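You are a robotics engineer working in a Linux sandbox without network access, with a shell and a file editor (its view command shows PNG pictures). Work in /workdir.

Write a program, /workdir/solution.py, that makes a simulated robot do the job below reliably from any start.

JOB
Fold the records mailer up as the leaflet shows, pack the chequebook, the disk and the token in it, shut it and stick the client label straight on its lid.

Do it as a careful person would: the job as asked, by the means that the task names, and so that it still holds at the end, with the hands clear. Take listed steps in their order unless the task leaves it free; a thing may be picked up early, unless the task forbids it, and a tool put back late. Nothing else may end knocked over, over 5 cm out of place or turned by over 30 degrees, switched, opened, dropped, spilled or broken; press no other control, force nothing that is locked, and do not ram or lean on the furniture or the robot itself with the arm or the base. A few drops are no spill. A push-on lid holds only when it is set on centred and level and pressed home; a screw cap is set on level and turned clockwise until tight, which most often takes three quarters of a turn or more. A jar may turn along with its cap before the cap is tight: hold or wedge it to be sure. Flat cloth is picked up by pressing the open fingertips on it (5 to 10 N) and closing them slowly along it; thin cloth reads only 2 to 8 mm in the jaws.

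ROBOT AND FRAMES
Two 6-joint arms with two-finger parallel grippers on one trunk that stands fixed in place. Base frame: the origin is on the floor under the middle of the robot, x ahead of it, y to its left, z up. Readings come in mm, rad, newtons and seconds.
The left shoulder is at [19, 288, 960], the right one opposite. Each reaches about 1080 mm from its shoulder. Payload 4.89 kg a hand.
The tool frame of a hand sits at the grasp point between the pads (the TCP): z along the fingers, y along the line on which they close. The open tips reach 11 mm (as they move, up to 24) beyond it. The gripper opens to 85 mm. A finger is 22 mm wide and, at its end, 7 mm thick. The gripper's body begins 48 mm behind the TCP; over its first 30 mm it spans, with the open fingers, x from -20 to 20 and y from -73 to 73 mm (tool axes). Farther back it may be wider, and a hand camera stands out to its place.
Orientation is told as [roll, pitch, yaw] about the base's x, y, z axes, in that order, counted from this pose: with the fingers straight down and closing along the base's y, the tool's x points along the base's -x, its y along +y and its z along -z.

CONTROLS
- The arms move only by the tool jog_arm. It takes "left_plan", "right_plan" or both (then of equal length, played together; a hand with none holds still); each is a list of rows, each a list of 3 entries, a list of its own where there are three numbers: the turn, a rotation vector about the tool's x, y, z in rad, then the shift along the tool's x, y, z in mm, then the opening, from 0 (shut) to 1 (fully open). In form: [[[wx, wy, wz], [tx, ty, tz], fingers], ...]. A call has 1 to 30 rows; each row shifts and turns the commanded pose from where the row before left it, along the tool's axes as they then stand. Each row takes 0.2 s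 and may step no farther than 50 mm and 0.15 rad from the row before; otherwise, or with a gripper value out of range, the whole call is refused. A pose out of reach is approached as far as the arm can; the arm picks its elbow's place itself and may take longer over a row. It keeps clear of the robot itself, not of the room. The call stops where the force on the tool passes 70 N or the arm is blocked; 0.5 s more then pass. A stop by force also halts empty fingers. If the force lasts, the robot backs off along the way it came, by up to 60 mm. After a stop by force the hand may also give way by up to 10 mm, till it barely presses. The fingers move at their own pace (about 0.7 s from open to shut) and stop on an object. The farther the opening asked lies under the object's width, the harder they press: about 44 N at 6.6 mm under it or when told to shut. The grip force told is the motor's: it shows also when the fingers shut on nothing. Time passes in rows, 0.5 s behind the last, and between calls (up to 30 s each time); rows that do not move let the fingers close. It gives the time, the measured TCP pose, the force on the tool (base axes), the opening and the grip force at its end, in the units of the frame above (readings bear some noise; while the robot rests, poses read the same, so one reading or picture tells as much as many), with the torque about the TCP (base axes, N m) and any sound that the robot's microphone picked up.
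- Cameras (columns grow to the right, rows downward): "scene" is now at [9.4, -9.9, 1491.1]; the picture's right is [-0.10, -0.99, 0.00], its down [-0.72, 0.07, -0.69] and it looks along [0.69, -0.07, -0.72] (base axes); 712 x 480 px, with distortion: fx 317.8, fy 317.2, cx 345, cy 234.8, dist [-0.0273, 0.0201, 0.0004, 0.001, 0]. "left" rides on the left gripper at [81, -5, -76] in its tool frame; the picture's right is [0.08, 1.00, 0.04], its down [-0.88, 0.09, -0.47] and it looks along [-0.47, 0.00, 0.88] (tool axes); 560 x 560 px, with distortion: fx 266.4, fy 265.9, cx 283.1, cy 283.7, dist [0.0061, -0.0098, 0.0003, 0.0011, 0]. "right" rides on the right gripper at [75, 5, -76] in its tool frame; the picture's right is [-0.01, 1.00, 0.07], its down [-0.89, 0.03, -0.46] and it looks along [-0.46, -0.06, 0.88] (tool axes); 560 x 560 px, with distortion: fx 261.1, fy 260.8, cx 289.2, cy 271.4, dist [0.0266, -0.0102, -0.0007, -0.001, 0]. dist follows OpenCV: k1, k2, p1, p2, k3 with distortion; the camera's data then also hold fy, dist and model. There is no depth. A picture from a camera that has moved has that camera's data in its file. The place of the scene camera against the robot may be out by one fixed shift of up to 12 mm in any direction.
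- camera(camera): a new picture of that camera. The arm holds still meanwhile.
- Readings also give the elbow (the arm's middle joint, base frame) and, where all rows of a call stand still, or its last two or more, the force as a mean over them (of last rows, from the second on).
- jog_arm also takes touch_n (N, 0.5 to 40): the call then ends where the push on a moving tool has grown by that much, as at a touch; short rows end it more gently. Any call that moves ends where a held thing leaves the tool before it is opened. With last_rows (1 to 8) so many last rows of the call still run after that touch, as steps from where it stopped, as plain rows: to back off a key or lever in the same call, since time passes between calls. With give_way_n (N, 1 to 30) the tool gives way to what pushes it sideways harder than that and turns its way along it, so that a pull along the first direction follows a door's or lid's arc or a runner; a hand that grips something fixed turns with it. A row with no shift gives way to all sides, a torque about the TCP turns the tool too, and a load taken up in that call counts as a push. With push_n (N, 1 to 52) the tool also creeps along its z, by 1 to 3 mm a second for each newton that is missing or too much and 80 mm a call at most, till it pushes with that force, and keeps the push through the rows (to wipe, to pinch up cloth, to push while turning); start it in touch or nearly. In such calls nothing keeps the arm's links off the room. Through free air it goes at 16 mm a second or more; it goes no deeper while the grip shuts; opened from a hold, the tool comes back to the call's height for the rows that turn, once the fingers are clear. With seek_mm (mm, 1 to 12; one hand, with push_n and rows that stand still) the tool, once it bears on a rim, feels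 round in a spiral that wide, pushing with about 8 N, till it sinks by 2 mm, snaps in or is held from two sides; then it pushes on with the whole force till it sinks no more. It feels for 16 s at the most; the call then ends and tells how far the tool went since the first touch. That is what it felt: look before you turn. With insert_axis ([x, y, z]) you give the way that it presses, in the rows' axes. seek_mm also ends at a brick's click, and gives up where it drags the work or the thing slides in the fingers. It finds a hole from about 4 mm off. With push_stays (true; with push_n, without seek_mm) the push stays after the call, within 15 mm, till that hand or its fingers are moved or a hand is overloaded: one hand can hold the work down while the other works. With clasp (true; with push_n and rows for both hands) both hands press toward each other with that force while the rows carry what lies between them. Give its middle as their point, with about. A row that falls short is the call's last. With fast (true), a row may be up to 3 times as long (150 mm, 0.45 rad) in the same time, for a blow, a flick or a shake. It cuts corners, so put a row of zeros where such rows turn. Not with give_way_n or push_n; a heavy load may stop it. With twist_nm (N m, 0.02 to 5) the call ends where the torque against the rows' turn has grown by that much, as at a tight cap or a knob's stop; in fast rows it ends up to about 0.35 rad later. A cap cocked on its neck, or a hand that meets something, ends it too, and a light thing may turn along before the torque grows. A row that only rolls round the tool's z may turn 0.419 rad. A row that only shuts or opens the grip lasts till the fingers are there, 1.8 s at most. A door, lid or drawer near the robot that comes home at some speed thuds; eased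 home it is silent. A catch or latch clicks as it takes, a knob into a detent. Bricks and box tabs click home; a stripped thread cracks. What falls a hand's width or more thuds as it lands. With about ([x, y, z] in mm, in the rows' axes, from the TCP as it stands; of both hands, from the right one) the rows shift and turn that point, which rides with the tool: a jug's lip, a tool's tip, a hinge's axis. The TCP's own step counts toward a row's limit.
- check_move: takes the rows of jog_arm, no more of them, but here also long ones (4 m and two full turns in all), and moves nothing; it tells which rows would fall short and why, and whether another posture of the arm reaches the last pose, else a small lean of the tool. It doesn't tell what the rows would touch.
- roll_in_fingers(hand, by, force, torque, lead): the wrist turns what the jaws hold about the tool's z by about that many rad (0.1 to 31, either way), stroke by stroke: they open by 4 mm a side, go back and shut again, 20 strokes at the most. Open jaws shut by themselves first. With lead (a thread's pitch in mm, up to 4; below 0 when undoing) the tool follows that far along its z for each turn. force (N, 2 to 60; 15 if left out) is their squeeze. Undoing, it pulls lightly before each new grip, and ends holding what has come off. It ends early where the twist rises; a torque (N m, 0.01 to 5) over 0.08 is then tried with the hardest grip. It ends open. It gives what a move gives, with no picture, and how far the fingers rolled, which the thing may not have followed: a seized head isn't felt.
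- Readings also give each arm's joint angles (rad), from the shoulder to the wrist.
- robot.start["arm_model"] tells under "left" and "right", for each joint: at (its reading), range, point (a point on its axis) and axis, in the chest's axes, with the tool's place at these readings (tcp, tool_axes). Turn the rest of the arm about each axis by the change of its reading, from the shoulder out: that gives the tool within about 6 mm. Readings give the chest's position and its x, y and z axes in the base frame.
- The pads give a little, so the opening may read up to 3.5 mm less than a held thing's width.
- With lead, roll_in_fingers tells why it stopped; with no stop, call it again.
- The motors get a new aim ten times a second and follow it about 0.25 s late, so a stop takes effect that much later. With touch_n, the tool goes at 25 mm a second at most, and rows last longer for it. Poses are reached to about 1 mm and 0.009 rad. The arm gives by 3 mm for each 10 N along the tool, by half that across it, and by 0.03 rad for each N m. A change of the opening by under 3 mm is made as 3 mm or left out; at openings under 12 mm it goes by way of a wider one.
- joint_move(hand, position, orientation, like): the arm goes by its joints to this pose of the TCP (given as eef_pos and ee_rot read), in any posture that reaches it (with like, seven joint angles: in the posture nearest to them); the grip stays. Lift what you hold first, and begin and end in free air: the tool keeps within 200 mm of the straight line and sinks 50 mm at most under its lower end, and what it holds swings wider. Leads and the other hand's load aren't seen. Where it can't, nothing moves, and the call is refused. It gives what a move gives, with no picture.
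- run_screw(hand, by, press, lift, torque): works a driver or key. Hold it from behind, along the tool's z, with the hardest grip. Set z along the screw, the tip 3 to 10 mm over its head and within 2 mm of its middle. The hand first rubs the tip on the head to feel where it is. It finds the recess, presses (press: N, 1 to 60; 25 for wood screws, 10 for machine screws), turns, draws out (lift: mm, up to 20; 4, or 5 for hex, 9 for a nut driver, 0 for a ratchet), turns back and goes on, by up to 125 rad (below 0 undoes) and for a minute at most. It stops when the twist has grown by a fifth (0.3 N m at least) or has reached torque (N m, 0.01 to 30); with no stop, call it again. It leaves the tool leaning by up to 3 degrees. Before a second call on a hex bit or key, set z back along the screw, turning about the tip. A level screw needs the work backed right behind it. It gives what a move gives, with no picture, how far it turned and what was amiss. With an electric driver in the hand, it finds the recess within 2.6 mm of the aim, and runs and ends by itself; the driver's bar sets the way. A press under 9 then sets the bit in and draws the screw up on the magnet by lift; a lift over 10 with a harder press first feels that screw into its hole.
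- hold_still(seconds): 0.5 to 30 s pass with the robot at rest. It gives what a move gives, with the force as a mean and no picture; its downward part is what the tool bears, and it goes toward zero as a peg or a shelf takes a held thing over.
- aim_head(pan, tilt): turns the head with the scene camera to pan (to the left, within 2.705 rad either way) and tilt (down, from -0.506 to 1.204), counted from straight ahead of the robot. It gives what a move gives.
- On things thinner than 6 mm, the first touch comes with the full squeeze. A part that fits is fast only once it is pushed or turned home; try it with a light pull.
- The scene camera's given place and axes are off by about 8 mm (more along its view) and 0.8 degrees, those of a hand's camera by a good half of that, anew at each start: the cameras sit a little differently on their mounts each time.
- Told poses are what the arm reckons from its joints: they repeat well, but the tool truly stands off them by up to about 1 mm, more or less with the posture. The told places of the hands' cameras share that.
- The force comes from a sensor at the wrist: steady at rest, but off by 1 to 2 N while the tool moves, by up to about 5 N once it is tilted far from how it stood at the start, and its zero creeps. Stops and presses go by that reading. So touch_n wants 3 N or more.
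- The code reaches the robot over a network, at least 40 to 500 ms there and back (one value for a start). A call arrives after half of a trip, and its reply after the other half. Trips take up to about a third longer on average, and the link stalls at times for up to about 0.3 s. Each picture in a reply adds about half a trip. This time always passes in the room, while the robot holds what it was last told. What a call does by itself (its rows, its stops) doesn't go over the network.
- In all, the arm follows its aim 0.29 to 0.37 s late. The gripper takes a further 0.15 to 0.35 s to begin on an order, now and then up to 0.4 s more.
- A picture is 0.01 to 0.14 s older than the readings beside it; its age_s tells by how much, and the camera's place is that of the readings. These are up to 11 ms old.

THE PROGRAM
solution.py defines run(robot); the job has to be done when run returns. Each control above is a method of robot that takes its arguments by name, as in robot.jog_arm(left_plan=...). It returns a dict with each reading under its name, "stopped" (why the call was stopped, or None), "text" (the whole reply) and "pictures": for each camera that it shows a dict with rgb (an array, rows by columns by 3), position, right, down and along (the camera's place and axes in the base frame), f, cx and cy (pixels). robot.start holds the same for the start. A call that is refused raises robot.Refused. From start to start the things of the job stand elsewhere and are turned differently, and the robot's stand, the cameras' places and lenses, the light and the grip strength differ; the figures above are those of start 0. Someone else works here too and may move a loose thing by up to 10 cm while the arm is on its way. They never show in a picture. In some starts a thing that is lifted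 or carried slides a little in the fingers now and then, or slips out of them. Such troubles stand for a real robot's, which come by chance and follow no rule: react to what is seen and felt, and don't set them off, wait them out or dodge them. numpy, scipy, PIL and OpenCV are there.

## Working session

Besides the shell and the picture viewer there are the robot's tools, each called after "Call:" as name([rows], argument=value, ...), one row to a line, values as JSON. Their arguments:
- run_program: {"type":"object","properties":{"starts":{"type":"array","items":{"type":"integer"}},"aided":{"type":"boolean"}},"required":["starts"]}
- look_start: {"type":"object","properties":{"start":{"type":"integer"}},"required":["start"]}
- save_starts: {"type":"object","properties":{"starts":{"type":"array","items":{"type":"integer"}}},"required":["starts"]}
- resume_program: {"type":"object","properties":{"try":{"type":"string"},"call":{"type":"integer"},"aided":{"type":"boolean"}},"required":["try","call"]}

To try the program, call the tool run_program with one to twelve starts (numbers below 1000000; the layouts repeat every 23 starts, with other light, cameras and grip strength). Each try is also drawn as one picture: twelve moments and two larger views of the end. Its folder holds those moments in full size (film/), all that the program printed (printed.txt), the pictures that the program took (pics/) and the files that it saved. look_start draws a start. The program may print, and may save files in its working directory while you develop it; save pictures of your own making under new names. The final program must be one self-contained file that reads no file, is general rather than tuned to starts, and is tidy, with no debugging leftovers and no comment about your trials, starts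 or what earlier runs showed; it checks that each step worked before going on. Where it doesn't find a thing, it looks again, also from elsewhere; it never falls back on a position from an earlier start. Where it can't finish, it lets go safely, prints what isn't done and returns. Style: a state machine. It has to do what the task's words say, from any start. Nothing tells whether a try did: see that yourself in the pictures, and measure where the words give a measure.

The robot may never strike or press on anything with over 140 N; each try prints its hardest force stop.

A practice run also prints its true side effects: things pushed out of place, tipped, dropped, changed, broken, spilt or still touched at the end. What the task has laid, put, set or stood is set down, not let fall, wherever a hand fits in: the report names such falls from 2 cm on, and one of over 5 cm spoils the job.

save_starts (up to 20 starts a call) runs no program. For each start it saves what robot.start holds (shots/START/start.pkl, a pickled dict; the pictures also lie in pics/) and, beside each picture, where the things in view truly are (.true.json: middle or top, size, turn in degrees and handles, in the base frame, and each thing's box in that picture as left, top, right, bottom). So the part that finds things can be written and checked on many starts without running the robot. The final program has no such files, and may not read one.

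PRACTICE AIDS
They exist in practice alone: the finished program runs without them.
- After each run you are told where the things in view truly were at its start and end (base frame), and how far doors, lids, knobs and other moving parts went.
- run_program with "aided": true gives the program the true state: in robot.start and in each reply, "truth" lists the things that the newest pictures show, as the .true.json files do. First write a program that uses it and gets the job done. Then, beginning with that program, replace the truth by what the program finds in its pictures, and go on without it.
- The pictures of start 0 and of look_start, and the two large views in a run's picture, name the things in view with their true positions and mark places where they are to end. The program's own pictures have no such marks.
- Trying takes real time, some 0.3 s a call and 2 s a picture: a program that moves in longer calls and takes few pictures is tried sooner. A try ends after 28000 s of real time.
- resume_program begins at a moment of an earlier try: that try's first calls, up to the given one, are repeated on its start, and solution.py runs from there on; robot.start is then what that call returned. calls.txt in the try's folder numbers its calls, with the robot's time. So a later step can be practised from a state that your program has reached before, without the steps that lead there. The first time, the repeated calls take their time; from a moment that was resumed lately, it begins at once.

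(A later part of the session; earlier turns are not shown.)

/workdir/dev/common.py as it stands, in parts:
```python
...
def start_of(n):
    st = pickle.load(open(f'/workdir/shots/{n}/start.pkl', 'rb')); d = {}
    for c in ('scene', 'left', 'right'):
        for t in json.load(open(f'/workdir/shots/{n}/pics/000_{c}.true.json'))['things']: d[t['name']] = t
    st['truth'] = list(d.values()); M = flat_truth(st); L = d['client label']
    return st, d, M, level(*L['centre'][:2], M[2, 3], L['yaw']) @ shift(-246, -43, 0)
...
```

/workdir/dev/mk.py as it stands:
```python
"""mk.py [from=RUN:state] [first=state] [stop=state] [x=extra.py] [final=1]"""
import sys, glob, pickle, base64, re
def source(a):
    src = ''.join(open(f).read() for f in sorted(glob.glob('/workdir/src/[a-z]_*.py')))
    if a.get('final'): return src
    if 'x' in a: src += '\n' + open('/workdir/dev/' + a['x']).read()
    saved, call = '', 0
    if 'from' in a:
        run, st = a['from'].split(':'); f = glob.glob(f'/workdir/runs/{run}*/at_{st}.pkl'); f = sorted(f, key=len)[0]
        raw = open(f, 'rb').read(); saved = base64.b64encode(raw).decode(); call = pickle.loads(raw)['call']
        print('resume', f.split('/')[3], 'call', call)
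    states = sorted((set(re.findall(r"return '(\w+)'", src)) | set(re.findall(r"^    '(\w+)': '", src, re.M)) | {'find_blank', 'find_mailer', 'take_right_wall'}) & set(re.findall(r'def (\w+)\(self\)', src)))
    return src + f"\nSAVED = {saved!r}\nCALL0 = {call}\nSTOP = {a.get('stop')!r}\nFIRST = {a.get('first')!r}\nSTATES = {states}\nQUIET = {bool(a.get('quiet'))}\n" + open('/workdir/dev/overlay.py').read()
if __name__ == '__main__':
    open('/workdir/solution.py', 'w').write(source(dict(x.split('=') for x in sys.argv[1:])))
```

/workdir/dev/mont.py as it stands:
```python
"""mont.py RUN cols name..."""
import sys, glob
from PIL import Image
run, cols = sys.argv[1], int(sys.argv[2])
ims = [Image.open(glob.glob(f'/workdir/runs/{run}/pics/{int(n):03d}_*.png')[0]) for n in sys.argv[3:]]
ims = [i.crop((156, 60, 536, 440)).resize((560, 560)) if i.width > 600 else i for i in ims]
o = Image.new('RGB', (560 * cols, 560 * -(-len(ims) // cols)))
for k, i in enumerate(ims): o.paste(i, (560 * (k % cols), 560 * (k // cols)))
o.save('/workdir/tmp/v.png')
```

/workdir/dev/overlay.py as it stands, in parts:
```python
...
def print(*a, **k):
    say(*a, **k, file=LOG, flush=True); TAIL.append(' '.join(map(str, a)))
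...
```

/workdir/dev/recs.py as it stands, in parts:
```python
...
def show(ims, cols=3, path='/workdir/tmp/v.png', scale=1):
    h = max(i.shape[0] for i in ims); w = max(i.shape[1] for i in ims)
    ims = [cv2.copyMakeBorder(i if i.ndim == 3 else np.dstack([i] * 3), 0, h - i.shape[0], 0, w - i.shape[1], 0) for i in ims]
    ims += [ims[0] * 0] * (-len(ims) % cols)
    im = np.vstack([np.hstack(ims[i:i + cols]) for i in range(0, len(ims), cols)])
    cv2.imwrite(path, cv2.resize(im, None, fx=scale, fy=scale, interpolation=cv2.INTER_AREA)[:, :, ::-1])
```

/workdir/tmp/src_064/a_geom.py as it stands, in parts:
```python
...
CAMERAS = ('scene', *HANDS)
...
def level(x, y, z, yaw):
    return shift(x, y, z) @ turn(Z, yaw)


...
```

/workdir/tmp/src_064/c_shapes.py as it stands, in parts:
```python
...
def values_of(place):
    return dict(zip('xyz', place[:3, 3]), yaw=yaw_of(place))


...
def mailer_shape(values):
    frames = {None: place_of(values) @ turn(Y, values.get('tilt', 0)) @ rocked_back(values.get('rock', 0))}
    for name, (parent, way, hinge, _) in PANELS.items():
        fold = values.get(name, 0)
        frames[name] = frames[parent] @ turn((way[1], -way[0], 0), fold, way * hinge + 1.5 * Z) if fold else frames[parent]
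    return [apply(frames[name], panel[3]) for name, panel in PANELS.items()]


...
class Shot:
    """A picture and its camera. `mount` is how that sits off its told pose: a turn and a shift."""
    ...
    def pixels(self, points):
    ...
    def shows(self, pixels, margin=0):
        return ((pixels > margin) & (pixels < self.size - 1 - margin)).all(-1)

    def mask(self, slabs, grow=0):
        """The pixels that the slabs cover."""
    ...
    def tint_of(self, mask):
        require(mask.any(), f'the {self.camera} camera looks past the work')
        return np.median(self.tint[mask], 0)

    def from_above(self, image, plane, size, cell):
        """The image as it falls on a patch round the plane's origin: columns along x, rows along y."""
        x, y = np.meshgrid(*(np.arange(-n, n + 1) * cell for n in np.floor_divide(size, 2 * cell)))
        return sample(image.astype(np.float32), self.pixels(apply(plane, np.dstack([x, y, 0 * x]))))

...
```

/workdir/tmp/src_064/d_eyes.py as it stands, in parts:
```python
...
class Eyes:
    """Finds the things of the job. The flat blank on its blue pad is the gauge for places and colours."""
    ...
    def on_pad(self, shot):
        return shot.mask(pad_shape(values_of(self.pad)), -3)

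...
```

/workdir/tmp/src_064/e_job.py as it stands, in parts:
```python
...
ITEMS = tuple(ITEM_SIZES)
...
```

View /workdir/tmp/v.png

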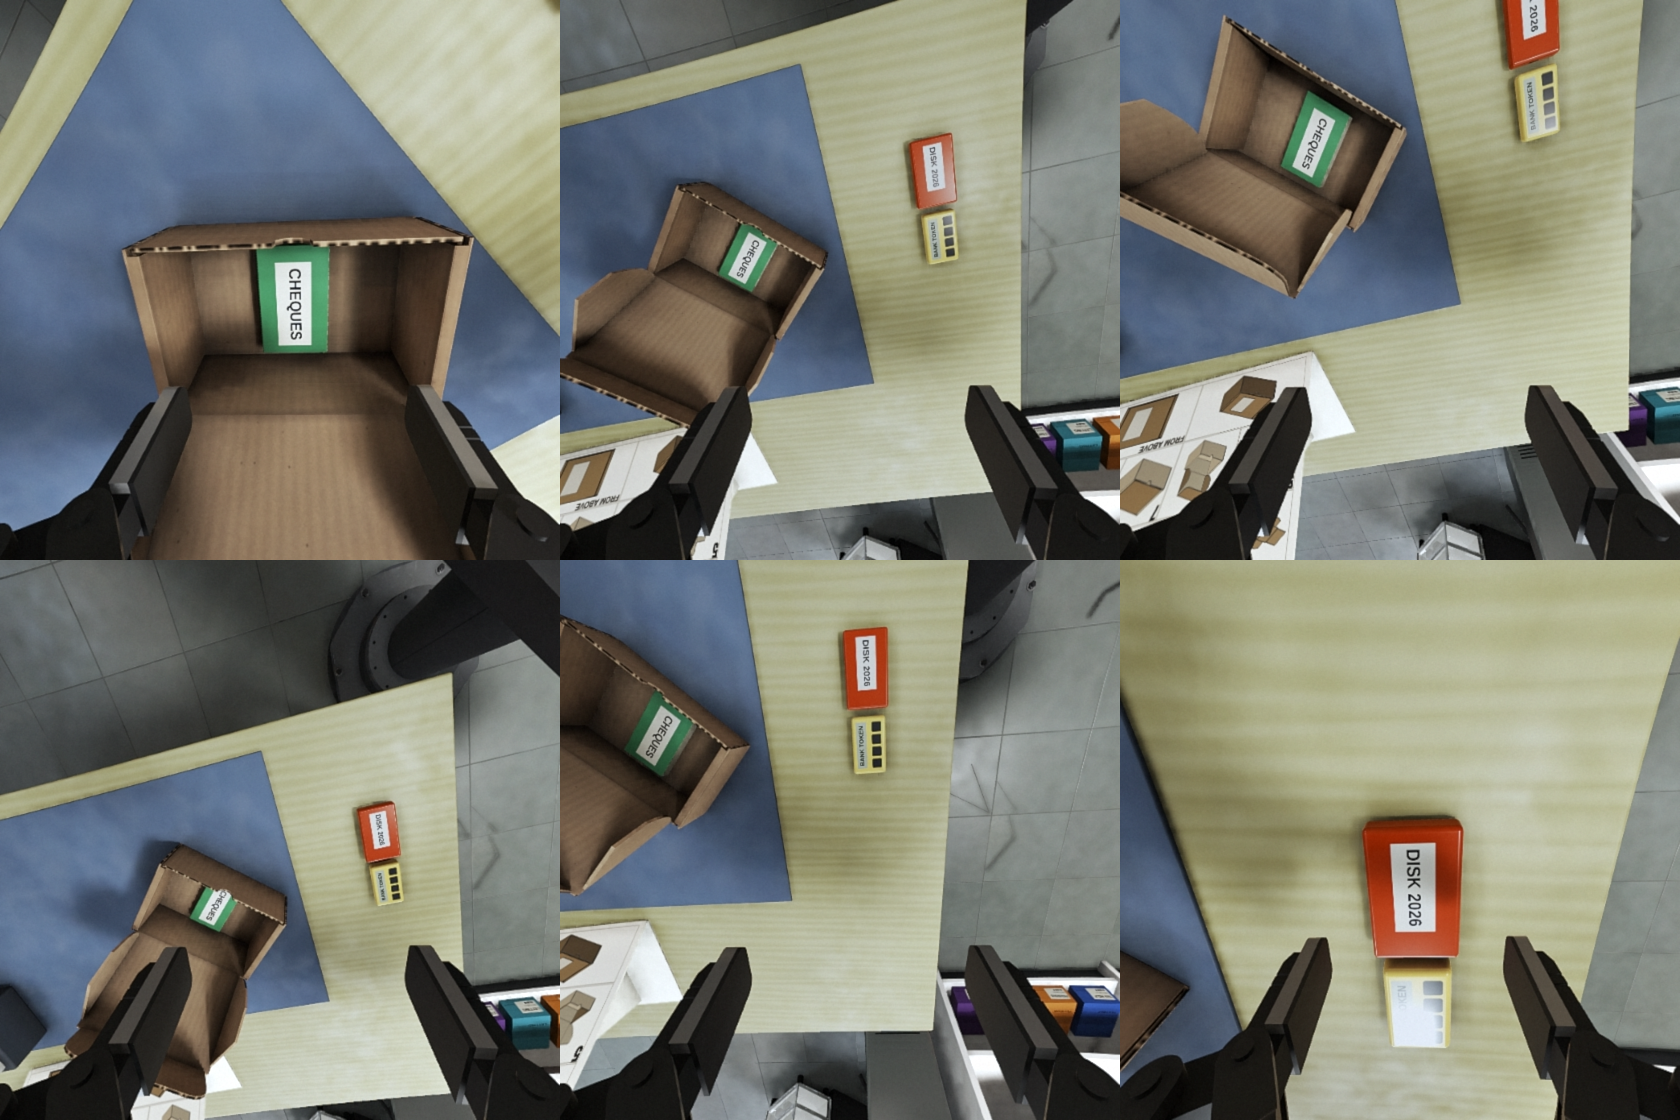

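```bash
cd /workdir && python3 - <<'E'
from PIL import Image; import numpy as np
im=np.array(Image.open('runs/065_start92/pics/799_right.png').convert('RGB')).astype(float)
for p in ((258,320),(328,320),(290,272),(290,385),(100,200),(300,410)):
    c=im[p[1]-2:p[1]+3,p[0]-2:p[0]+3].mean((0,1)); l=np.log(c+10); print(p,c.round(),(l[:2]-l[1:]).round(2))
E
cat runs/065_start101/printed.txt; ls runs/065_start101/pics | grep png | tail -24 | tr '\n' ' '; cat runs/065_start92/pics/799_right.json; cat dev/ev_item2.py dev/recs.py dev/redo_item.py
```

```text
(258, 320) [149.  44.  12.] [1.08 0.88]
(328, 320) [121.  35.   9.] [1.07 0.85]
(290, 272) [149.  42.   8.] [1.12 1.06]
(290, 385) [188.  93.  67.] [0.65 0.29]
(100, 200) [150. 149. 112.] [0.01 0.27]
(300, 410) [151. 125.  63.] [0.18 0.61]
fetch_blank: the right hand lost what it held
break_creases: the right hand lost what it held
pack: not in view: token
pack: not in view: token
pack: not in view: token
pack: not in view: token
pack: not in view: token
pack: not in view: token
Not done: pack the token, shut the mailer, stick the label on
458_right.png 460_right.png 462_right.png 464_right.png 466_right.png 469_scene.png 473_scene.png 474_left.png 475_right.png 478_right.png 480_right.png 482_right.png 484_right.png 486_right.png 488_scene.png 491_scene.png 492_left.png 493_right.png 496_right.png 498_right.png 500_right.png 502_right.png 504_right.png 507_scene.png {"position": [370.8, -47.1, 877.4], "right": [-0.7321, 0.6801, -0.0381], "down": [0.6246, 0.6927, 0.3606], "along": [0.2716, 0.2403, -0.932], "f": 283.9, "cx": 282.5, "cy": 275.0, "fy": 284.6, "dist": [-0.014, 0.0241, -0.0004, -0.0004, 0], "model": "radial", "age_s": 0.033}exec(open('/workdir/dev/common.py').read())
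def one(run):
    e = Eyes(None); e.__dict__.update(pickle.load(open(run + '/at_fetch_blank.pkl', 'rb'))['eyes']); out = []
    for m in re.finditer(r'^(\d+) EYE item (\w+) \w+ c\S+ m\S+ w\S+ pad (\S+) (\S+) (\S+)', open(run + '/log.txt').read(), re.M):
        n, name, z = int(m[1]), m[2], float(m[5]); r = rec(f'{run}/pic_{n:03d}.pkl'); (c, p), = r['pics'].items(); t = r['truth'].get(name)
        if not t: continue
        shot = Shot(c, p, e.mounts[c]); rng = np.random.default_rng(n)
        if abs(t['centre'][2] - 8 - e.pad[2, 3] - z) > 9: continue
        kind = 'held' if z > 60 else 'inside' if z > 0 else 'far' if np.linalg.norm(shot.told[:3, 3] - t['centre']) > 280 else 'pre'
        e.item(shot, name, level(*t['centre'][:2] + rng.uniform(-15, 15, 2), e.pad[2, 3] + z, rng.uniform(0, 90)), (200, 200))
        c, fit = e.last; w = fit.values; q = apply(inv(place_of(w)), t['centre'])
        out.append((kind + ' ' + name, f'{run[14:]} {n}', [c, fit.match, *q[:2], wrap(w['yaw'] - t['yaw'], 180), w['width'] - t['size'][1]]))
    return out
R = sum(Pool(2).map(one, [os.path.dirname(f) for f in sorted(glob.glob('/workdir/runs/*/at_fetch_blank.pkl')) if f[14:17] >= '054' and os.path.exists(os.path.dirname(f) + '/pic_001.pkl')]), [])
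for k in sorted({x[0] for x in R}):
    r = [x for x in R if x[0] == k]; A = np.array([x[2] for x in r])
    print(f'{k:17}', len(r), 'con', np.sort(A[:, 0])[[0, len(r) // 2]], 'match', np.sort(A[:, 1])[[0, min(1, len(r) - 1), len(r) // 2]], r[A[:, 1].argmin()][1], 'mean', A[:, 2:].mean(0).round(1), 'max', abs(A[:, 2:]).max(0).round(1))
import pickle, glob, cv2, numpy as np
def rec(path):
    d = pickle.load(open(path, 'rb'))
    for p in d['pics'].values(): p['rgb'] = cv2.imdecode(p.pop('png'), 1)
    return d
def recs(run): return sorted(glob.glob(f'/workdir/runs/{run}/rec_*.pkl'))
def show(ims, cols=3, path='/workdir/tmp/v.png', scale=1):
    h = max(i.shape[0] for i in ims); w = max(i.shape[1] for i in ims)
    ims = [cv2.copyMakeBorder(i if i.ndim == 3 else np.dstack([i] * 3), 0, h - i.shape[0], 0, w - i.shape[1], 0) for i in ims]
    ims += [ims[0] * 0] * (-len(ims) % cols)
    im = np.vstack([np.hstack(ims[i:i + cols]) for i in range(0, len(ims), cols)])
    cv2.imwrite(path, cv2.resize(im, None, fx=scale, fy=scale, interpolation=cv2.INTER_AREA)[:, :, ::-1])
"""redo_item.py RUN STATE name x y z size pic..."""
from common import *
run, state, name = sys.argv[1:4]; x, y, z, size = map(float, sys.argv[4:8])
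d = pickle.load(open(f'/workdir/runs/{run}/at_{state}.pkl', 'rb'))
e = Eyes(None); e.__dict__.update(d['eyes']); ims = []
for a in sys.argv[8:]:
    r = rec(f'/workdir/runs/{run}/pic_{int(a):03d}.pkl'); (c, p), = r['pics'].items(); shot = Shot(c, p, e.mounts[c])
    e.item(shot, name, e.pad @ shift(x, y, z), (size, size)); con, f = e.last; print(con, f.match)
    like = f.views[0][1]; ims.append(overlay(shot, item_shape(f.values), like, zoom=1, crop=False))
    shot.rgb = np.dstack([like * 255] * 3); ims.append(overlay(shot, item_shape(f.values), like, zoom=1, crop=False))
show(ims, 2)
```

```bash
cd /workdir && python3 dev/mont.py 065_start101 3 496 498 500 502 504 507; cat dev/common.py; cat dev/overlay.py; ls shots | wc -l; du -sh runs
```

```text
import os; os.environ["OMP_NUM_THREADS"] = os.environ["OPENBLAS_NUM_THREADS"] = "1"
import sys, json, os, time; sys.path.insert(0, '/workdir/dev')
from recs import *
import mk
_cwd = os.getcwd(); os.makedirs('/tmp/dry', exist_ok=True); os.chdir('/tmp/dry'); exec(mk.source({'quiet': 1})); os.chdir(_cwd); print = say
np.set_printoptions(precision=2, suppress=True, linewidth=220)
def start_of(n):
    st = pickle.load(open(f'/workdir/shots/{n}/start.pkl', 'rb')); d = {}
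    for c in ('scene', 'left', 'right'):
        for t in json.load(open(f'/workdir/shots/{n}/pics/000_{c}.true.json'))['things']: d[t['name']] = t
    st['truth'] = list(d.values()); M = flat_truth(st); L = d['client label']
    return st, d, M, level(*L['centre'][:2], M[2, 3], L['yaw']) @ shift(-246, -43, 0)
def overlay(shot, slabs, like=None, zoom=2, crop=True, reach=3):
    im = cv2.resize(shot.rgb.clip(0, 255).astype(np.uint8), None, fx=zoom, fy=zoom, interpolation=cv2.INTER_CUBIC)
    w, n = shot.contour(slabs)
    if not len(w): return im
    p = shot.pixels(w @ np.concatenate(slabs).reshape(-1, 3))
    g, c = shot.edges(p, n, like, reach) if like is not None else (0 * p[:, 0], 1 + 0 * p[:, 0])
    for q, gg, cc in zip(p, g, c): cv2.circle(im, tuple(int(v) for v in ((q + .5) * zoom - .5).round()), 1, (0, 255, 0) if cc > .3 and abs(gg) < 1.5 else (255, 0, 255), -1)
    if crop:
        a = np.maximum(0, (p.min(0) - 25) * zoom).astype(int); b = ((p.max(0) + 25) * zoom).astype(int); im = im[a[1]:b[1], a[0]:b[0]]
    return im
RUNS = [r.split('/')[-1] for r in sorted(glob.glob('/workdir/runs/05[03]_*') + glob.glob('/workdir/runs/048_start3'))]
def survey_shots(run, mounts):
    S = []
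    for f in recs(run)[:6]:
        d = rec(f)
        S += [Shot(c, p, mounts[c]) for c, p in d['pics'].items() if len(d['pics']) == 1 or c == 'scene']
    return S
from multiprocessing import Pool
class Cam:
    def __init__(s, pics): s.pics = pics
    def camera(s, camera): return dict(pictures=s.pics)
def eyes_of(run):
    e = Eyes(None); e.mounts, e.tints, e.pad = pickle.load(open(f'/workdir/tmp/eyes_{run}.pkl', 'rb')); return e


# ======== practice overlay
import pickle, base64, sys, traceback
LOG = open('log.txt', 'w'); TAIL = []; say = print
def print(*a, **k):
    say(*a, **k, file=LOG, flush=True); TAIL.append(' '.join(map(str, a)))
np.set_printoptions(precision=1, suppress=True, linewidth=200)
SHORT = {'front wall': 'F', 'back wall': 'B', 'lid': 'Lid', 'tuck flap': 'Tk', 'left lid wing': 'LW', 'right lid wing': 'RW',
         'left front ear': 'LFe', 'right front ear': 'RFe', 'left back ear': 'LBe', 'right back ear': 'RBe',
         'left outer wall': 'LO', 'left wall top': 'LT', 'left inner wall': 'LI', 'right outer wall': 'RO', 'right wall top': 'RT', 'right inner wall': 'RI'}
def wrap(a, period=360): return (a + period / 2) % period - period / 2
def truth(r): return {t['name']: t for t in r.get('truth', [])}
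LOCAL = {'left front ear': (-114, -92), 'front wall': (0, -93.1), 'left wall top': (-163.5, 0), 'left outer wall': (-125.4, 0), 'left inner wall': (-200.7, 0),
         'right front ear': (114, -92), 'left lid wing': (-105, 185.6), 'right lid wing': (105, 185.6), 'left back ear': (-114, 92.2), 'right back ear': (114, 92.2),
         'right outer wall': (125.4, 0), 'back wall': (0, 93.7), 'tuck flap': (0, 273.7), 'lid': (0, 185.6), 'right wall top': (163.5, 0), 'right inner wall': (200.7, 0)}
def flat_truth(r):
    d = truth(r); m = d['records mailer']
    A = [(0, 0)]; B = [m['centre'][:2]]
    for k, v in LOCAL.items():
        t = d.get('records mailer ' + k)
        if t and abs(t['centre'][2] - m['centre'][2]) < 3: A.append(v); B.append(t['centre'][:2])
    A = np.array(A, float); B = np.array(B, float)
    a = (A - A.mean(0)) @ [1, 1j]; c = (B - B.mean(0)) @ [1, 1j]
    yaw = np.degrees(np.angle((c * a.conj()).sum())) if len(A) > 2 else m['yaw']
    z = (m['foot_top_z'][0] + m['centre'][2] - 1.5 + m['foot_top_z'][1] - 3) / 3
    return level(*(B.mean(0) - turn(Z, yaw)[:2, :2] @ A.mean(0)), z, yaw)
STD = ('time_s', 'left_', 'right_', 'chest', 'head', 'left joints', 'right joints', 'stopped')
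class Spy:
    def __init__(s, robot):
        s.r = robot; s.start = dict(robot.start); s.Refused = robot.Refused; s.n = CALL0; s.job = None; s.ang = {}; s.m = None; s.T = {}
    def __getattr__(s, name):
        def call(**kw):
            r = getattr(s.r, name)(**kw); s.n += 1
            if name == 'jog_arm' and not QUIET: s.log(r, [h for h in HANDS if h + '_plan' in kw][0])
            if name == 'camera' and not QUIET:
                s.T.update(truth(r)); c = kw['camera']; p = dict(r['pictures'][c]); p['png'] = cv2.imencode('.png', p.pop('rgb'))[1]
                pickle.dump(dict(pics={c: p}, truth=truth(r), poses={h: s.job.arms.pose(h) for h in HANDS}), open(f'pic_{s.n:03d}.pkl', 'wb'))
            return r
        return call
    def log(s, r, h):
        f = sys._getframe(); names = []
        while f:
            if isinstance(f.f_locals.get('self'), Job) and f.f_code.co_name not in ('stroke', 'run', 'over', 'reach', 'new'): names.append(f'{f.f_code.co_name[:9]}:{f.f_lineno - f.f_code.co_firstlineno}')
            f = f.f_back
        M = s.job.box if s.job.box is not None else np.eye(4)
        T = pose(Rotation.from_euler('xyz', r[h + '_ee_rot']).as_matrix() @ np.diag([-1., 1, -1]), r[h + '_eef_pos'])
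        tip = apply(inv(M) @ T, (0, 0, tip_reach(min(85, r[h + '_finger_gap'])))); F = M[:3, :3].T @ r[h + '_contact_force']
        d = truth(r); o = []
        m = d.get('records mailer')
        if m:
            q = apply(inv(M), m['centre']) - (0, 0, 1.5); t = f"M({q[0]:.0f},{q[1]:.0f},{q[2]:.0f} y{wrap(m['yaw'] - yaw_of(M)):.0f} t{m['tilt']})".replace('-0', '0')
            if t != s.m: o.append(t); s.m = t
        for k, v in SHORT.items():
            t = d.get('records mailer ' + k)
            fine = v in ('RT', 'RI', 'LT', 'LI')
            if t and abs(t['now'] - s.ang.get(v, 0)) > (0.4 if fine else 1.2): s.ang[v] = t['now']; o.append(f"{v}={t['now']:.{int(fine)}f}")
        ex = [l for l in r['text'].split('\n') if l and not l.startswith(STD)]
        print(s.n, names[0] if names else '', h[0].upper(), '%.0f,%.0f,%.0f' % tuple(tip), 'F%.0f,%.0f,%.0f' % tuple(F.round() + 0), 'g%.1f' % r[h + '_finger_gap'], *o, (r['stopped'] or '')[18:60], *[e[:90] for e in ex])
_LAST = [0, None]; _search, _refine = Shot.search, Fit.refine
def _s(self, *a):
    out = _search(self, *a); _LAST[0] = out[0]; return out
def _r(self, *a):
    _LAST[1] = self; return _refine(self, *a)
Shot.search, Fit.refine, Eyes.last = _s, _r, _LAST
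def _spy_eyes():
    def wrap_(name, report):
        old = getattr(Eyes, name)
        def new(self, *a, **k):
            out = old(self, *a, **k)
            try: print(self.robot.n, 'EYE', name, report(self, out, *a))
            except Exception as e: print('report failed', name, repr(e))
            return out
        setattr(Eyes, name, new)
    def err(self, name, T, period=360):
        t = self.robot.T.get(name)
        return '' if not t or 'yaw' not in t else 'err %.1f %.1f %.1f y%.1f' % (*apply(inv(T), t['centre']), wrap(t['yaw'] - yaw_of(T), period))
    at = lambda self, T: 'pad %.0f %.0f %.1f y%.0f ' % (*(inv(self.pad) @ T)[:3, 3], yaw_of(inv(self.pad) @ T))
    wrap_('calibrate', lambda s, B, *a: 'z %.1f ' % B[2, 3] + err(s, 'records mailer', B @ shift(0, 0, 1.5)))
    wrap_('desk_edge', lambda s, x, *a: x)
    wrap_('mailer', lambda s, f, box, folds, loose, cams: 'match %.2f moved %.1f %.1f y%.1f ' % (f.match, *(inv(box) @ place_of(f.values))[:2, 3], yaw_of(inv(box) @ place_of(f.values))) + err(s, 'records mailer', place_of(f.values) @ shift(0, 0, 1.5)) + ''.join(' %s=%.0f' % (SHORT[c.replace('wing', 'lid wing')], f.values[c]) for c in CREASES if c in loose))
    wrap_('item', lambda s, v, shot, name, *a: f'{name} {bool(v)} c%.2f m%.2f w%.0f ' % (s.last[0], s.last[1].match, s.last[1].values['width']) + at(s, place_of(s.last[1].values)) + err(s, name, place_of(s.last[1].values) @ shift(0, 0, 8), 180))
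    wrap_('label', lambda s, v, *a: f'{bool(v)} c%.2f m%.2f droop %.0f ' % (s.last[0], s.last[1].match, s.last[1].values['droop']) + 'off %.1f %.1f %.1f y%.1f ' % (*(inv(place_of(a[2])) @ place_of(s.last[1].values))[:3, 3], s.last[1].values['yaw'] - a[2]['yaw']) + err(s, 'client label', label_frame(s.last[1].values)))
if not QUIET: _spy_eyes()
def run(robot):
    spy = Spy(robot); state = 'find_blank'
    if SAVED:
        d = pickle.loads(base64.b64decode(SAVED)); spy.start.update(d['start'])
        job = Job.__new__(Job); job.arms = Arms.__new__(Arms); job.eyes = Eyes.__new__(Eyes)
        job.__dict__.update(d['job']); job.arms.__dict__.update(d['arms']); job.eyes.__dict__.update(d['eyes'])
        job.arms.__dict__.setdefault('clicks', 0); job.arms.__dict__.setdefault('carrying', set())
        job.robot = job.arms.robot = job.eyes.robot = spy; state = FIRST or d['state']
    else:
        job = Job(spy)
    spy.job = job
    keep = lambda o, *no: {k: v for k, v in o.items() if k not in no}
    class Stop(BaseException): pass
    def wrapped(name, fn):
        def go():
            print(f"== {name} call {spy.n} t={job.arms.reply['time_s']:.0f}")
            if not QUIET:
                a = keep(job.arms.__dict__, 'robot'); a['reply'] = keep(a['reply'], 'pictures')
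                pickle.dump(dict(state=name, call=spy.n, start=keep(spy.start, 'pictures', 'truth'), job={k: v for k, v in keep(job.__dict__, 'arms', 'eyes', 'robot', 'surveyed').items() if not callable(v)},
                                 arms=a, eyes=keep(job.eyes.__dict__, 'robot', 'last')), open(f'at_{name}.pkl', 'wb'))
            if STOP and name in STOP.split(","): raise Stop
            return fn()
        return go
    for name in STATES: setattr(job, name, wrapped(name, getattr(job, name)))
    try: job.run(state)
    except Stop: pass
    except Trouble as e: print('TROUBLE', e)
    print('END', ' '.join(f'{k}={v:.0f}' for k, v in spy.ang.items()))
    say([l for l in TAIL if l.startswith('==')][-1], *[l[:150] for l in TAIL if re.match(r'TROUBLE|Not done|[a-z_]+: ', l)], sep='\n')
63
6.9G	runs
```

View /workdir/tmp/v.png

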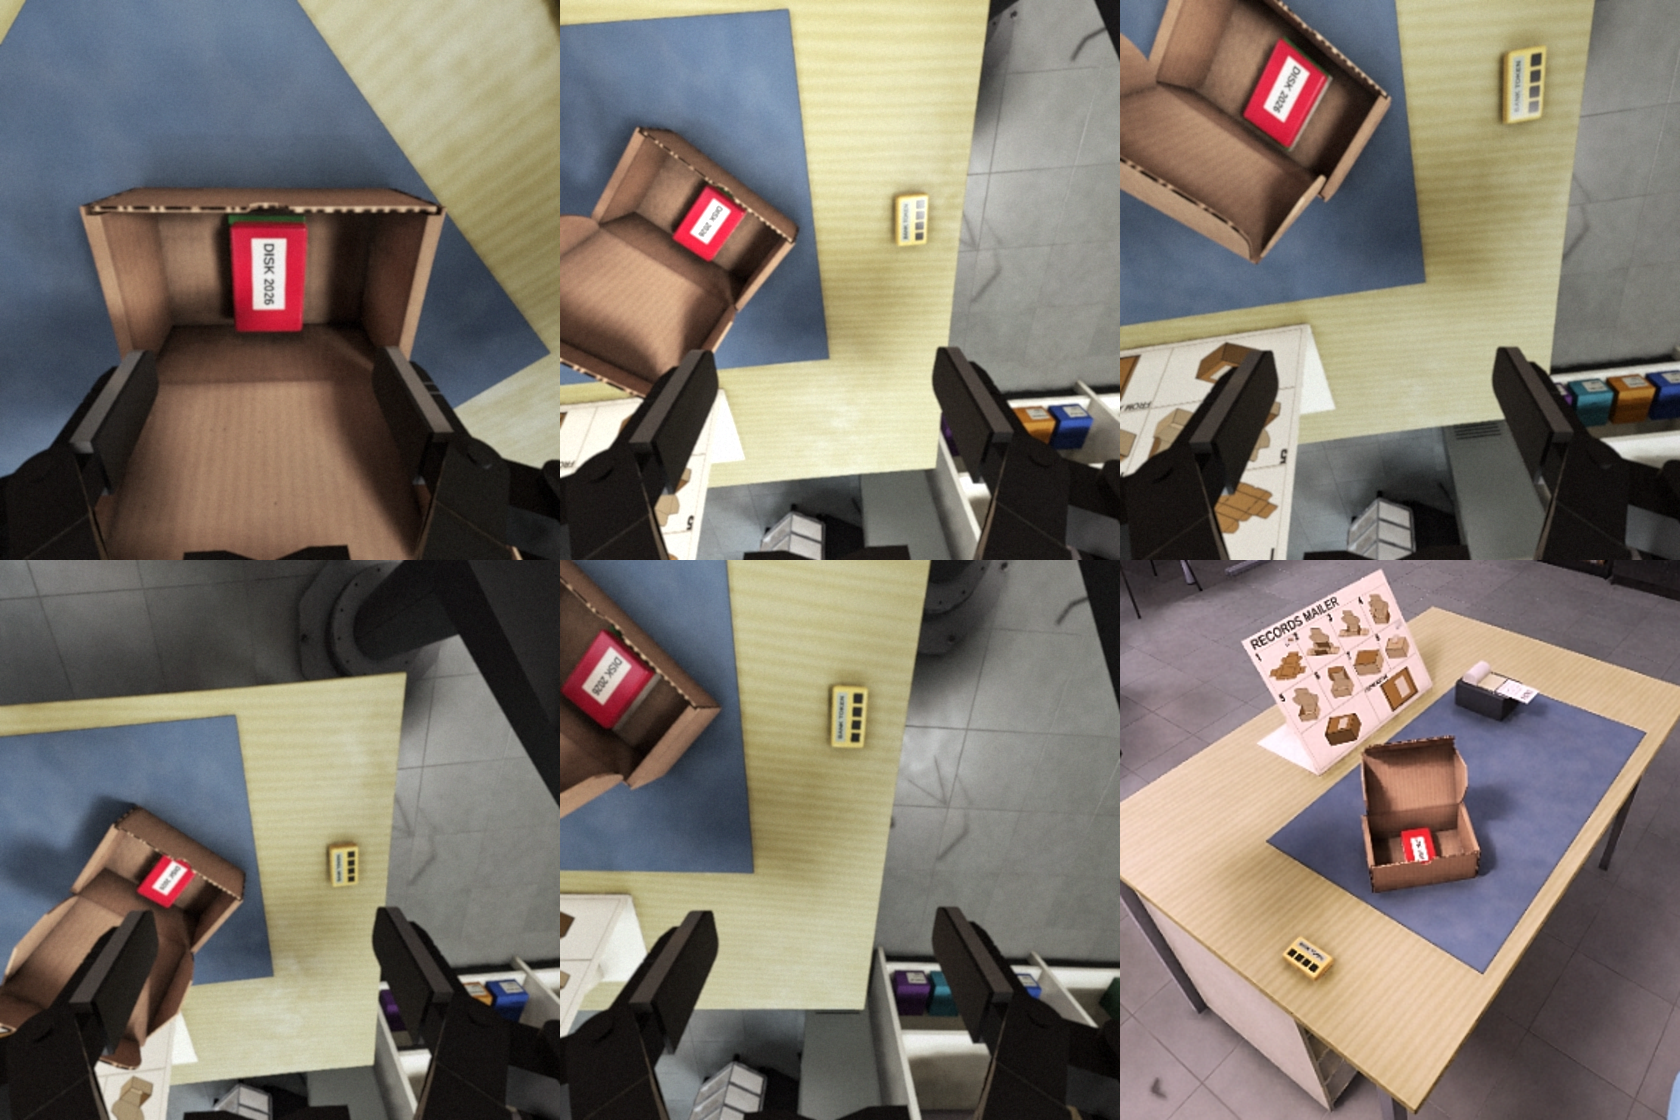

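Call:
save_starts(starts=[92,101,96,203,204,205,206,207,208,209,210,211,212,213,214,215,216,217,218,219])

```text
shots/92: start.pkl, pics/000_scene.true.json, pics/000_right.true.json, pics/000_left.true.json
shots/101: start.pkl, pics/000_scene.true.json, pics/000_right.true.json, pics/000_left.true.json
shots/96: start.pkl, pics/000_scene.true.json, pics/000_right.true.json, pics/000_left.true.json
shots/203: start.pkl, pics/000_scene.true.json, pics/000_right.true.json, pics/000_left.true.json
shots/204: start.pkl, pics/000_scene.true.json, pics/000_right.true.json, pics/000_left.true.json
shots/205: start.pkl, pics/000_scene.true.json, pics/000_right.true.json, pics/000_left.true.json
shots/206: start.pkl, pics/000_scene.true.json, pics/000_right.true.json, pics/000_left.true.json
shots/207: start.pkl, pics/000_scene.true.json, pics/000_right.true.json, pics/000_left.true.json
shots/208: start.pkl, pics/000_scene.true.json, pics/000_right.true.json, pics/000_left.true.json
shots/209: start.pkl, pics/000_scene.true.json, pics/000_right.true.json, pics/000_left.true.json
shots/210: start.pkl, pics/000_scene.true.json, pics/000_right.true.json, pics/000_left.true.json
shots/211: start.pkl, pics/000_scene.true.json, pics/000_right.true.json, pics/000_left.true.json
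shots/212: start.pkl, pics/000_scene.true.json, pics/000_right.true.json, pics/000_left.true.json
shots/213: start.pkl, pics/000_scene.true.json, pics/000_right.true.json, pics/000_left.true.json
shots/214: start.pkl, pics/000_scene.true.json, pics/000_right.true.json, pics/000_left.true.json
shots/215: start.pkl, pics/000_scene.true.json, pics/000_right.true.json, pics/000_left.true.json
shots/216: start.pkl, pics/000_scene.true.json, pics/000_right.true.json, pics/000_left.true.json
shots/217: start.pkl, pics/000_scene.true.json, pics/000_right.true.json, pics/000_left.true.json
shots/218: start.pkl, pics/000_scene.true.json, pics/000_right.true.json, pics/000_left.true.json
shots/219: start.pkl, pics/000_scene.true.json, pics/000_right.true.json, pics/000_left.true.json
```

```bash
cd /workdir && cat dev/ev_item.py; df -h . | tail -1; nproc
```

```text
exec(open('/workdir/dev/common.py').read())
def one(run):
    st, d, M, pad = start_of(int(run.split('start')[1])); e = eyes_of(run); out = []; h = 'left' if '35' in run else 'right'
    def add(kind, name, v, t, f):
        c, fit = e.last; w = fit.values; q = apply(inv(place_of(w)), t['centre'])
        out.append((kind + ' ' + name, f[16:], [c, fit.match, *q[:2], wrap(w['yaw'] - t['yaw'], 180), w.get('width', w['z']) - (t['size'][1] if 'width' in w else t['centre'][2])]))
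    for k, f in enumerate(recs(run)):
        r = pickle.load(open(f, 'rb')); tag = r['tag']; T = r['truth']
        if tag in ('mailer', 'near', 'label'): continue
        e.robot = Cam(rec(f)['pics'])
        if tag in ITEMS and tag in T and np.linalg.norm(r['poses'][h][:3, 3] - T[tag]['centre']) < 60:
            add('pre', tag, e.item(e.shot(h), tag, level(*r['poses'][h][:2, 3], pad[2, 3] - 2, 7), (260, 260)), T[tag], f)
        if k == 0:
            for name in ITEMS:
                s = e.shot('right')
                if name in T and s.shows(s.pixels(np.array(T[name]['centre'])), 30): add('far', name, e.item(s, name, pad @ shift(-330, 0, -2), (560, 640)), T[name], f)
        if k == 5:
            for name in ITEMS: add('scene', name, e.item(e.shot('scene'), name, pad @ shift(-330, 0, -2), (560, 640)), T[name], f)
        if tag == 'inside':
            add('inside', 'token', e.item(e.shot(h), 'token', level(*r['poses'][h][:2, 3], pad[2, 3] + 34, 7), (220, 220)), T['token'], f)
        if tag in ('labelview', 'held', 'final'):
            t = T['client label']; rng = np.random.default_rng(k); near = dict(zip('xyz', t['centre'] + rng.normal(0, 1, 3) * (10, 10, 1)), yaw=t['yaw'] + rng.normal(0, 3), droop=28 * (tag == 'held'))
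            a = {'labelview': ('right', LABEL_FREE_END, 90, dict(z=3)), 'held': ('left', LABEL, 30, dict(droop=5, z=1)), 'final': ('right', LABEL, 60, {})}[tag]
            if tag == 'held':
                sl = pickle.load(open(f'/workdir/runs/{run}/at_stick_label.pkl', 'rb'))['job']['slant']; L = r['poses']['right'] @ inv(label_pinch(LABEL_PINCH, sl)); near = dict(values_of(L), droop=33); t = dict(centre=L[:3, 3], yaw=yaw_of(L))
            add(tag, '', e.label([e.shot(a[0])], a[1], near, a[2], **a[3]), t, f)
    return out
R = sum(Pool(2).map(one, RUNS), [])
for k in sorted({x[0] for x in R}):
    r = [x for x in R if x[0] == k]; A = np.array([x[2] for x in r])
    print(f'{k:17}', len(r), 'contrast', np.sort(A[:, 0])[[0, len(r) // 2]], 'match', np.sort(A[:, 1])[[0, min(1, len(r) - 1), len(r) // 2]], r[A[:, 1].argmin()][1], 'mean', A[:, 2:].mean(0).round(1), 'max', abs(A[:, 2:]).max(0).round(1))
/dev/vda        252G  8.7G   73G  11% /
2
```

Call:
save_starts(starts=[220,221,222,223,224,225,226,227,228,229,230,231,232,233,234,235,236,237,238,239])

```text
shots/220: start.pkl, pics/000_scene.true.json, pics/000_right.true.json, pics/000_left.true.json
shots/221: start.pkl, pics/000_scene.true.json, pics/000_right.true.json, pics/000_left.true.json
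shots/222: start.pkl, pics/000_scene.true.json, pics/000_right.true.json, pics/000_left.true.json
shots/223: start.pkl, pics/000_scene.true.json, pics/000_right.true.json, pics/000_left.true.json
shots/224: start.pkl, pics/000_scene.true.json, pics/000_right.true.json, pics/000_left.true.json
shots/225: start.pkl, pics/000_scene.true.json, pics/000_right.true.json, pics/000_left.true.json
shots/226: start.pkl, pics/000_scene.true.json, pics/000_right.true.json, pics/000_left.true.json
shots/227: start.pkl, pics/000_scene.true.json, pics/000_right.true.json, pics/000_left.true.json
shots/228: start.pkl, pics/000_scene.true.json, pics/000_right.true.json, pics/000_left.true.json
shots/229: start.pkl, pics/000_scene.true.json, pics/000_right.true.json, pics/000_left.true.json
shots/230: start.pkl, pics/000_scene.true.json, pics/000_right.true.json, pics/000_left.true.json
shots/231: start.pkl, pics/000_scene.true.json, pics/000_right.true.json, pics/000_left.true.json
shots/232: start.pkl, pics/000_scene.true.json, pics/000_right.true.json, pics/000_left.true.json
shots/233: start.pkl, pics/000_scene.true.json, pics/000_right.true.json, pics/000_left.true.json
shots/234: start.pkl, pics/000_scene.true.json, pics/000_right.true.json, pics/000_left.true.json
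shots/235: start.pkl, pics/000_scene.true.json, pics/000_right.true.json, pics/000_left.true.json
shots/236: start.pkl, pics/000_scene.true.json, pics/000_right.true.json, pics/000_left.true.json
shots/237: start.pkl, pics/000_scene.true.json, pics/000_right.true.json, pics/000_left.true.json
shots/238: start.pkl, pics/000_scene.true.json, pics/000_right.true.json, pics/000_left.true.json
shots/239: start.pkl, pics/000_scene.true.json, pics/000_right.true.json, pics/000_left.true.json
```

Call:
save_starts(starts=[240,241,242,243,244,245,246,247,248,249,250,251,252,253,254,255,256,257,258,259])

```text
shots/240: start.pkl, pics/000_scene.true.json, pics/000_right.true.json, pics/000_left.true.json
shots/241: start.pkl, pics/000_scene.true.json, pics/000_right.true.json, pics/000_left.true.json
shots/242: start.pkl, pics/000_scene.true.json, pics/000_right.true.json, pics/000_left.true.json
shots/243: start.pkl, pics/000_scene.true.json, pics/000_right.true.json, pics/000_left.true.json
shots/244: start.pkl, pics/000_scene.true.json, pics/000_right.true.json, pics/000_left.true.json
shots/245: start.pkl, pics/000_scene.true.json, pics/000_right.true.json, pics/000_left.true.json
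shots/246: start.pkl, pics/000_scene.true.json, pics/000_right.true.json, pics/000_left.true.json
shots/247: start.pkl, pics/000_scene.true.json, pics/000_right.true.json, pics/000_left.true.json
shots/248: start.pkl, pics/000_scene.true.json, pics/000_right.true.json, pics/000_left.true.json
shots/249: start.pkl, pics/000_scene.true.json, pics/000_right.true.json, pics/000_left.true.json
shots/250: start.pkl, pics/000_scene.true.json, pics/000_right.true.json, pics/000_left.true.json
shots/251: start.pkl, pics/000_scene.true.json, pics/000_right.true.json, pics/000_left.true.json
shots/252: start.pkl, pics/000_scene.true.json, pics/000_right.true.json, pics/000_left.true.json
shots/253: start.pkl, pics/000_scene.true.json, pics/000_right.true.json, pics/000_left.true.json
shots/254: start.pkl, pics/000_scene.true.json, pics/000_right.true.json, pics/000_left.true.json
shots/255: start.pkl, pics/000_scene.true.json, pics/000_right.true.json, pics/000_left.true.json
shots/256: start.pkl, pics/000_scene.true.json, pics/000_right.true.json, pics/000_left.true.json
shots/257: start.pkl, pics/000_scene.true.json, pics/000_right.true.json, pics/000_left.true.json
shots/258: start.pkl, pics/000_scene.true.json, pics/000_right.true.json, pics/000_left.true.json
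shots/259: start.pkl, pics/000_scene.true.json, pics/000_right.true.json, pics/000_left.true.json
```

```bash
cd /workdir && ls shots | wc -l && python3 -c "
import json
for t in json.load(open('shots/92/pics/000_right.true.json'))['things']:
    if 'mailer ' not in t['name']: print(t)
"
```

```text
123
{'name': 'records mailer', 'centre': [799.0, -316.0, 738.0], 'size': [181.0, 118.0, 3.0], 'yaw': -46.0, 'tilt': 0, 'foot_top_z': [737.0, 740.0], 'box': [250, 341, 372, 438]}
{'name': 'chequebook', 'centre': [737.0, -42.0, 744.0], 'size': [92.0, 53.0, 15.0], 'yaw': 91.0, 'tilt': 0, 'foot_top_z': [737.0, 752.0], 'box': [448, 347, 520, 382]}
{'name': 'disk', 'centre': [522.0, -40.0, 743.0], 'size': [82.0, 50.0, 15.0], 'yaw': 9.0, 'tilt': 3, 'foot_top_z': [733.0, 753.0], 'box': [493, 194, 545, 264]}
{'name': 'token', 'centre': [807.0, 28.0, 745.0], 'size': [70.0, 42.0, 16.0], 'yaw': 142.0, 'tilt': 0, 'foot_top_z': [737.0, 753.0], 'box': [490, 377, 548, 421]}
{'name': 'client label', 'centre': [1080.0, -372.0, 807.0], 'size': [60.0, 80.0, 0.0], 'yaw': -40.0, 'tilt': 0, 'foot_top_z': [807.0, 808.0], 'box': [256, 522, 309, 557]}
```

```bash
cd /workdir && cat > dev/mk_items_set.py <<'E'
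"""Samples (kind, tag, camera, picture, tints, name, truth, plane z) for the item finder."""
exec(open('/workdir/dev/common.py').read())
def pack(p):
    p = dict(p); p['png'] = cv2.imencode('.png', np.asarray(p.pop('rgb')))[1]; return p
def from_start(n):
    st, d, M, pad = start_of(n); e = Eyes(None); e.pad = pad; out = []
    slabs = mailer_shape(values_of(M))
    for c in CAMERAS:
        shot = Shot(c, st['pictures'][c], np.zeros(6))
        a, b = shot.mask(slabs, -4), e.on_pad(shot) & ~shot.mask(slabs, 5)
        if c != 'scene': a &= shot.light > 4.2; b &= shot.light > 4.2
        if a.sum() < 1500 or b.sum() < 3000: continue
        tints = np.array([shot.tint_of(a), shot.tint_of(b)])
        out.append(dict(tag=f's{n}', camera=c, pic=pack(st['pictures'][c]), tints=tints, mount=np.zeros(6), pad=pad, truth={k: d[k] for k in ITEMS if k in d}))
    return out
R = sum(Pool(2).map(from_start, sorted(int(s) for s in os.listdir('/workdir/shots'))), [])
pickle.dump(R, open('/workdir/tmp/items_starts.pkl', 'wb')); print(len(R), Counter(r['camera'] for r in R))
E
python3 dev/mk_items_set.py && cat > dev/v_items.py <<'E'
exec(open('/workdir/dev/common.py').read())
R = pickle.load(open('/workdir/tmp/items_starts.pkl', 'rb')); name = sys.argv[1]; ims = []
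for r in R:
    if r['camera'] == 'scene' or name not in r['truth']: continue
    p = dict(r['pic']); p['rgb'] = cv2.imdecode(p['png'], 1); s = Shot(r['camera'], p, r['mount']); t = r['truth'][name]
    if not s.shows(s.pixels(np.array(t['centre'])), 35): continue
    v = s.from_above(p['rgb'], level(*t['centre'][:2], t['foot_top_z'][1], t['yaw']), (120, 84), 1).astype(np.uint8)
    cv2.putText(v, r['tag'][1:], (1, 10), 0, 0.35, (0, 0, 0)); ims.append(v)
print(len(ims)); show(ims[:156], 13)
E
python3 dev/v_items.py token
```

```text
368 Counter({'scene': 123, 'right': 123, 'left': 122})
161
```

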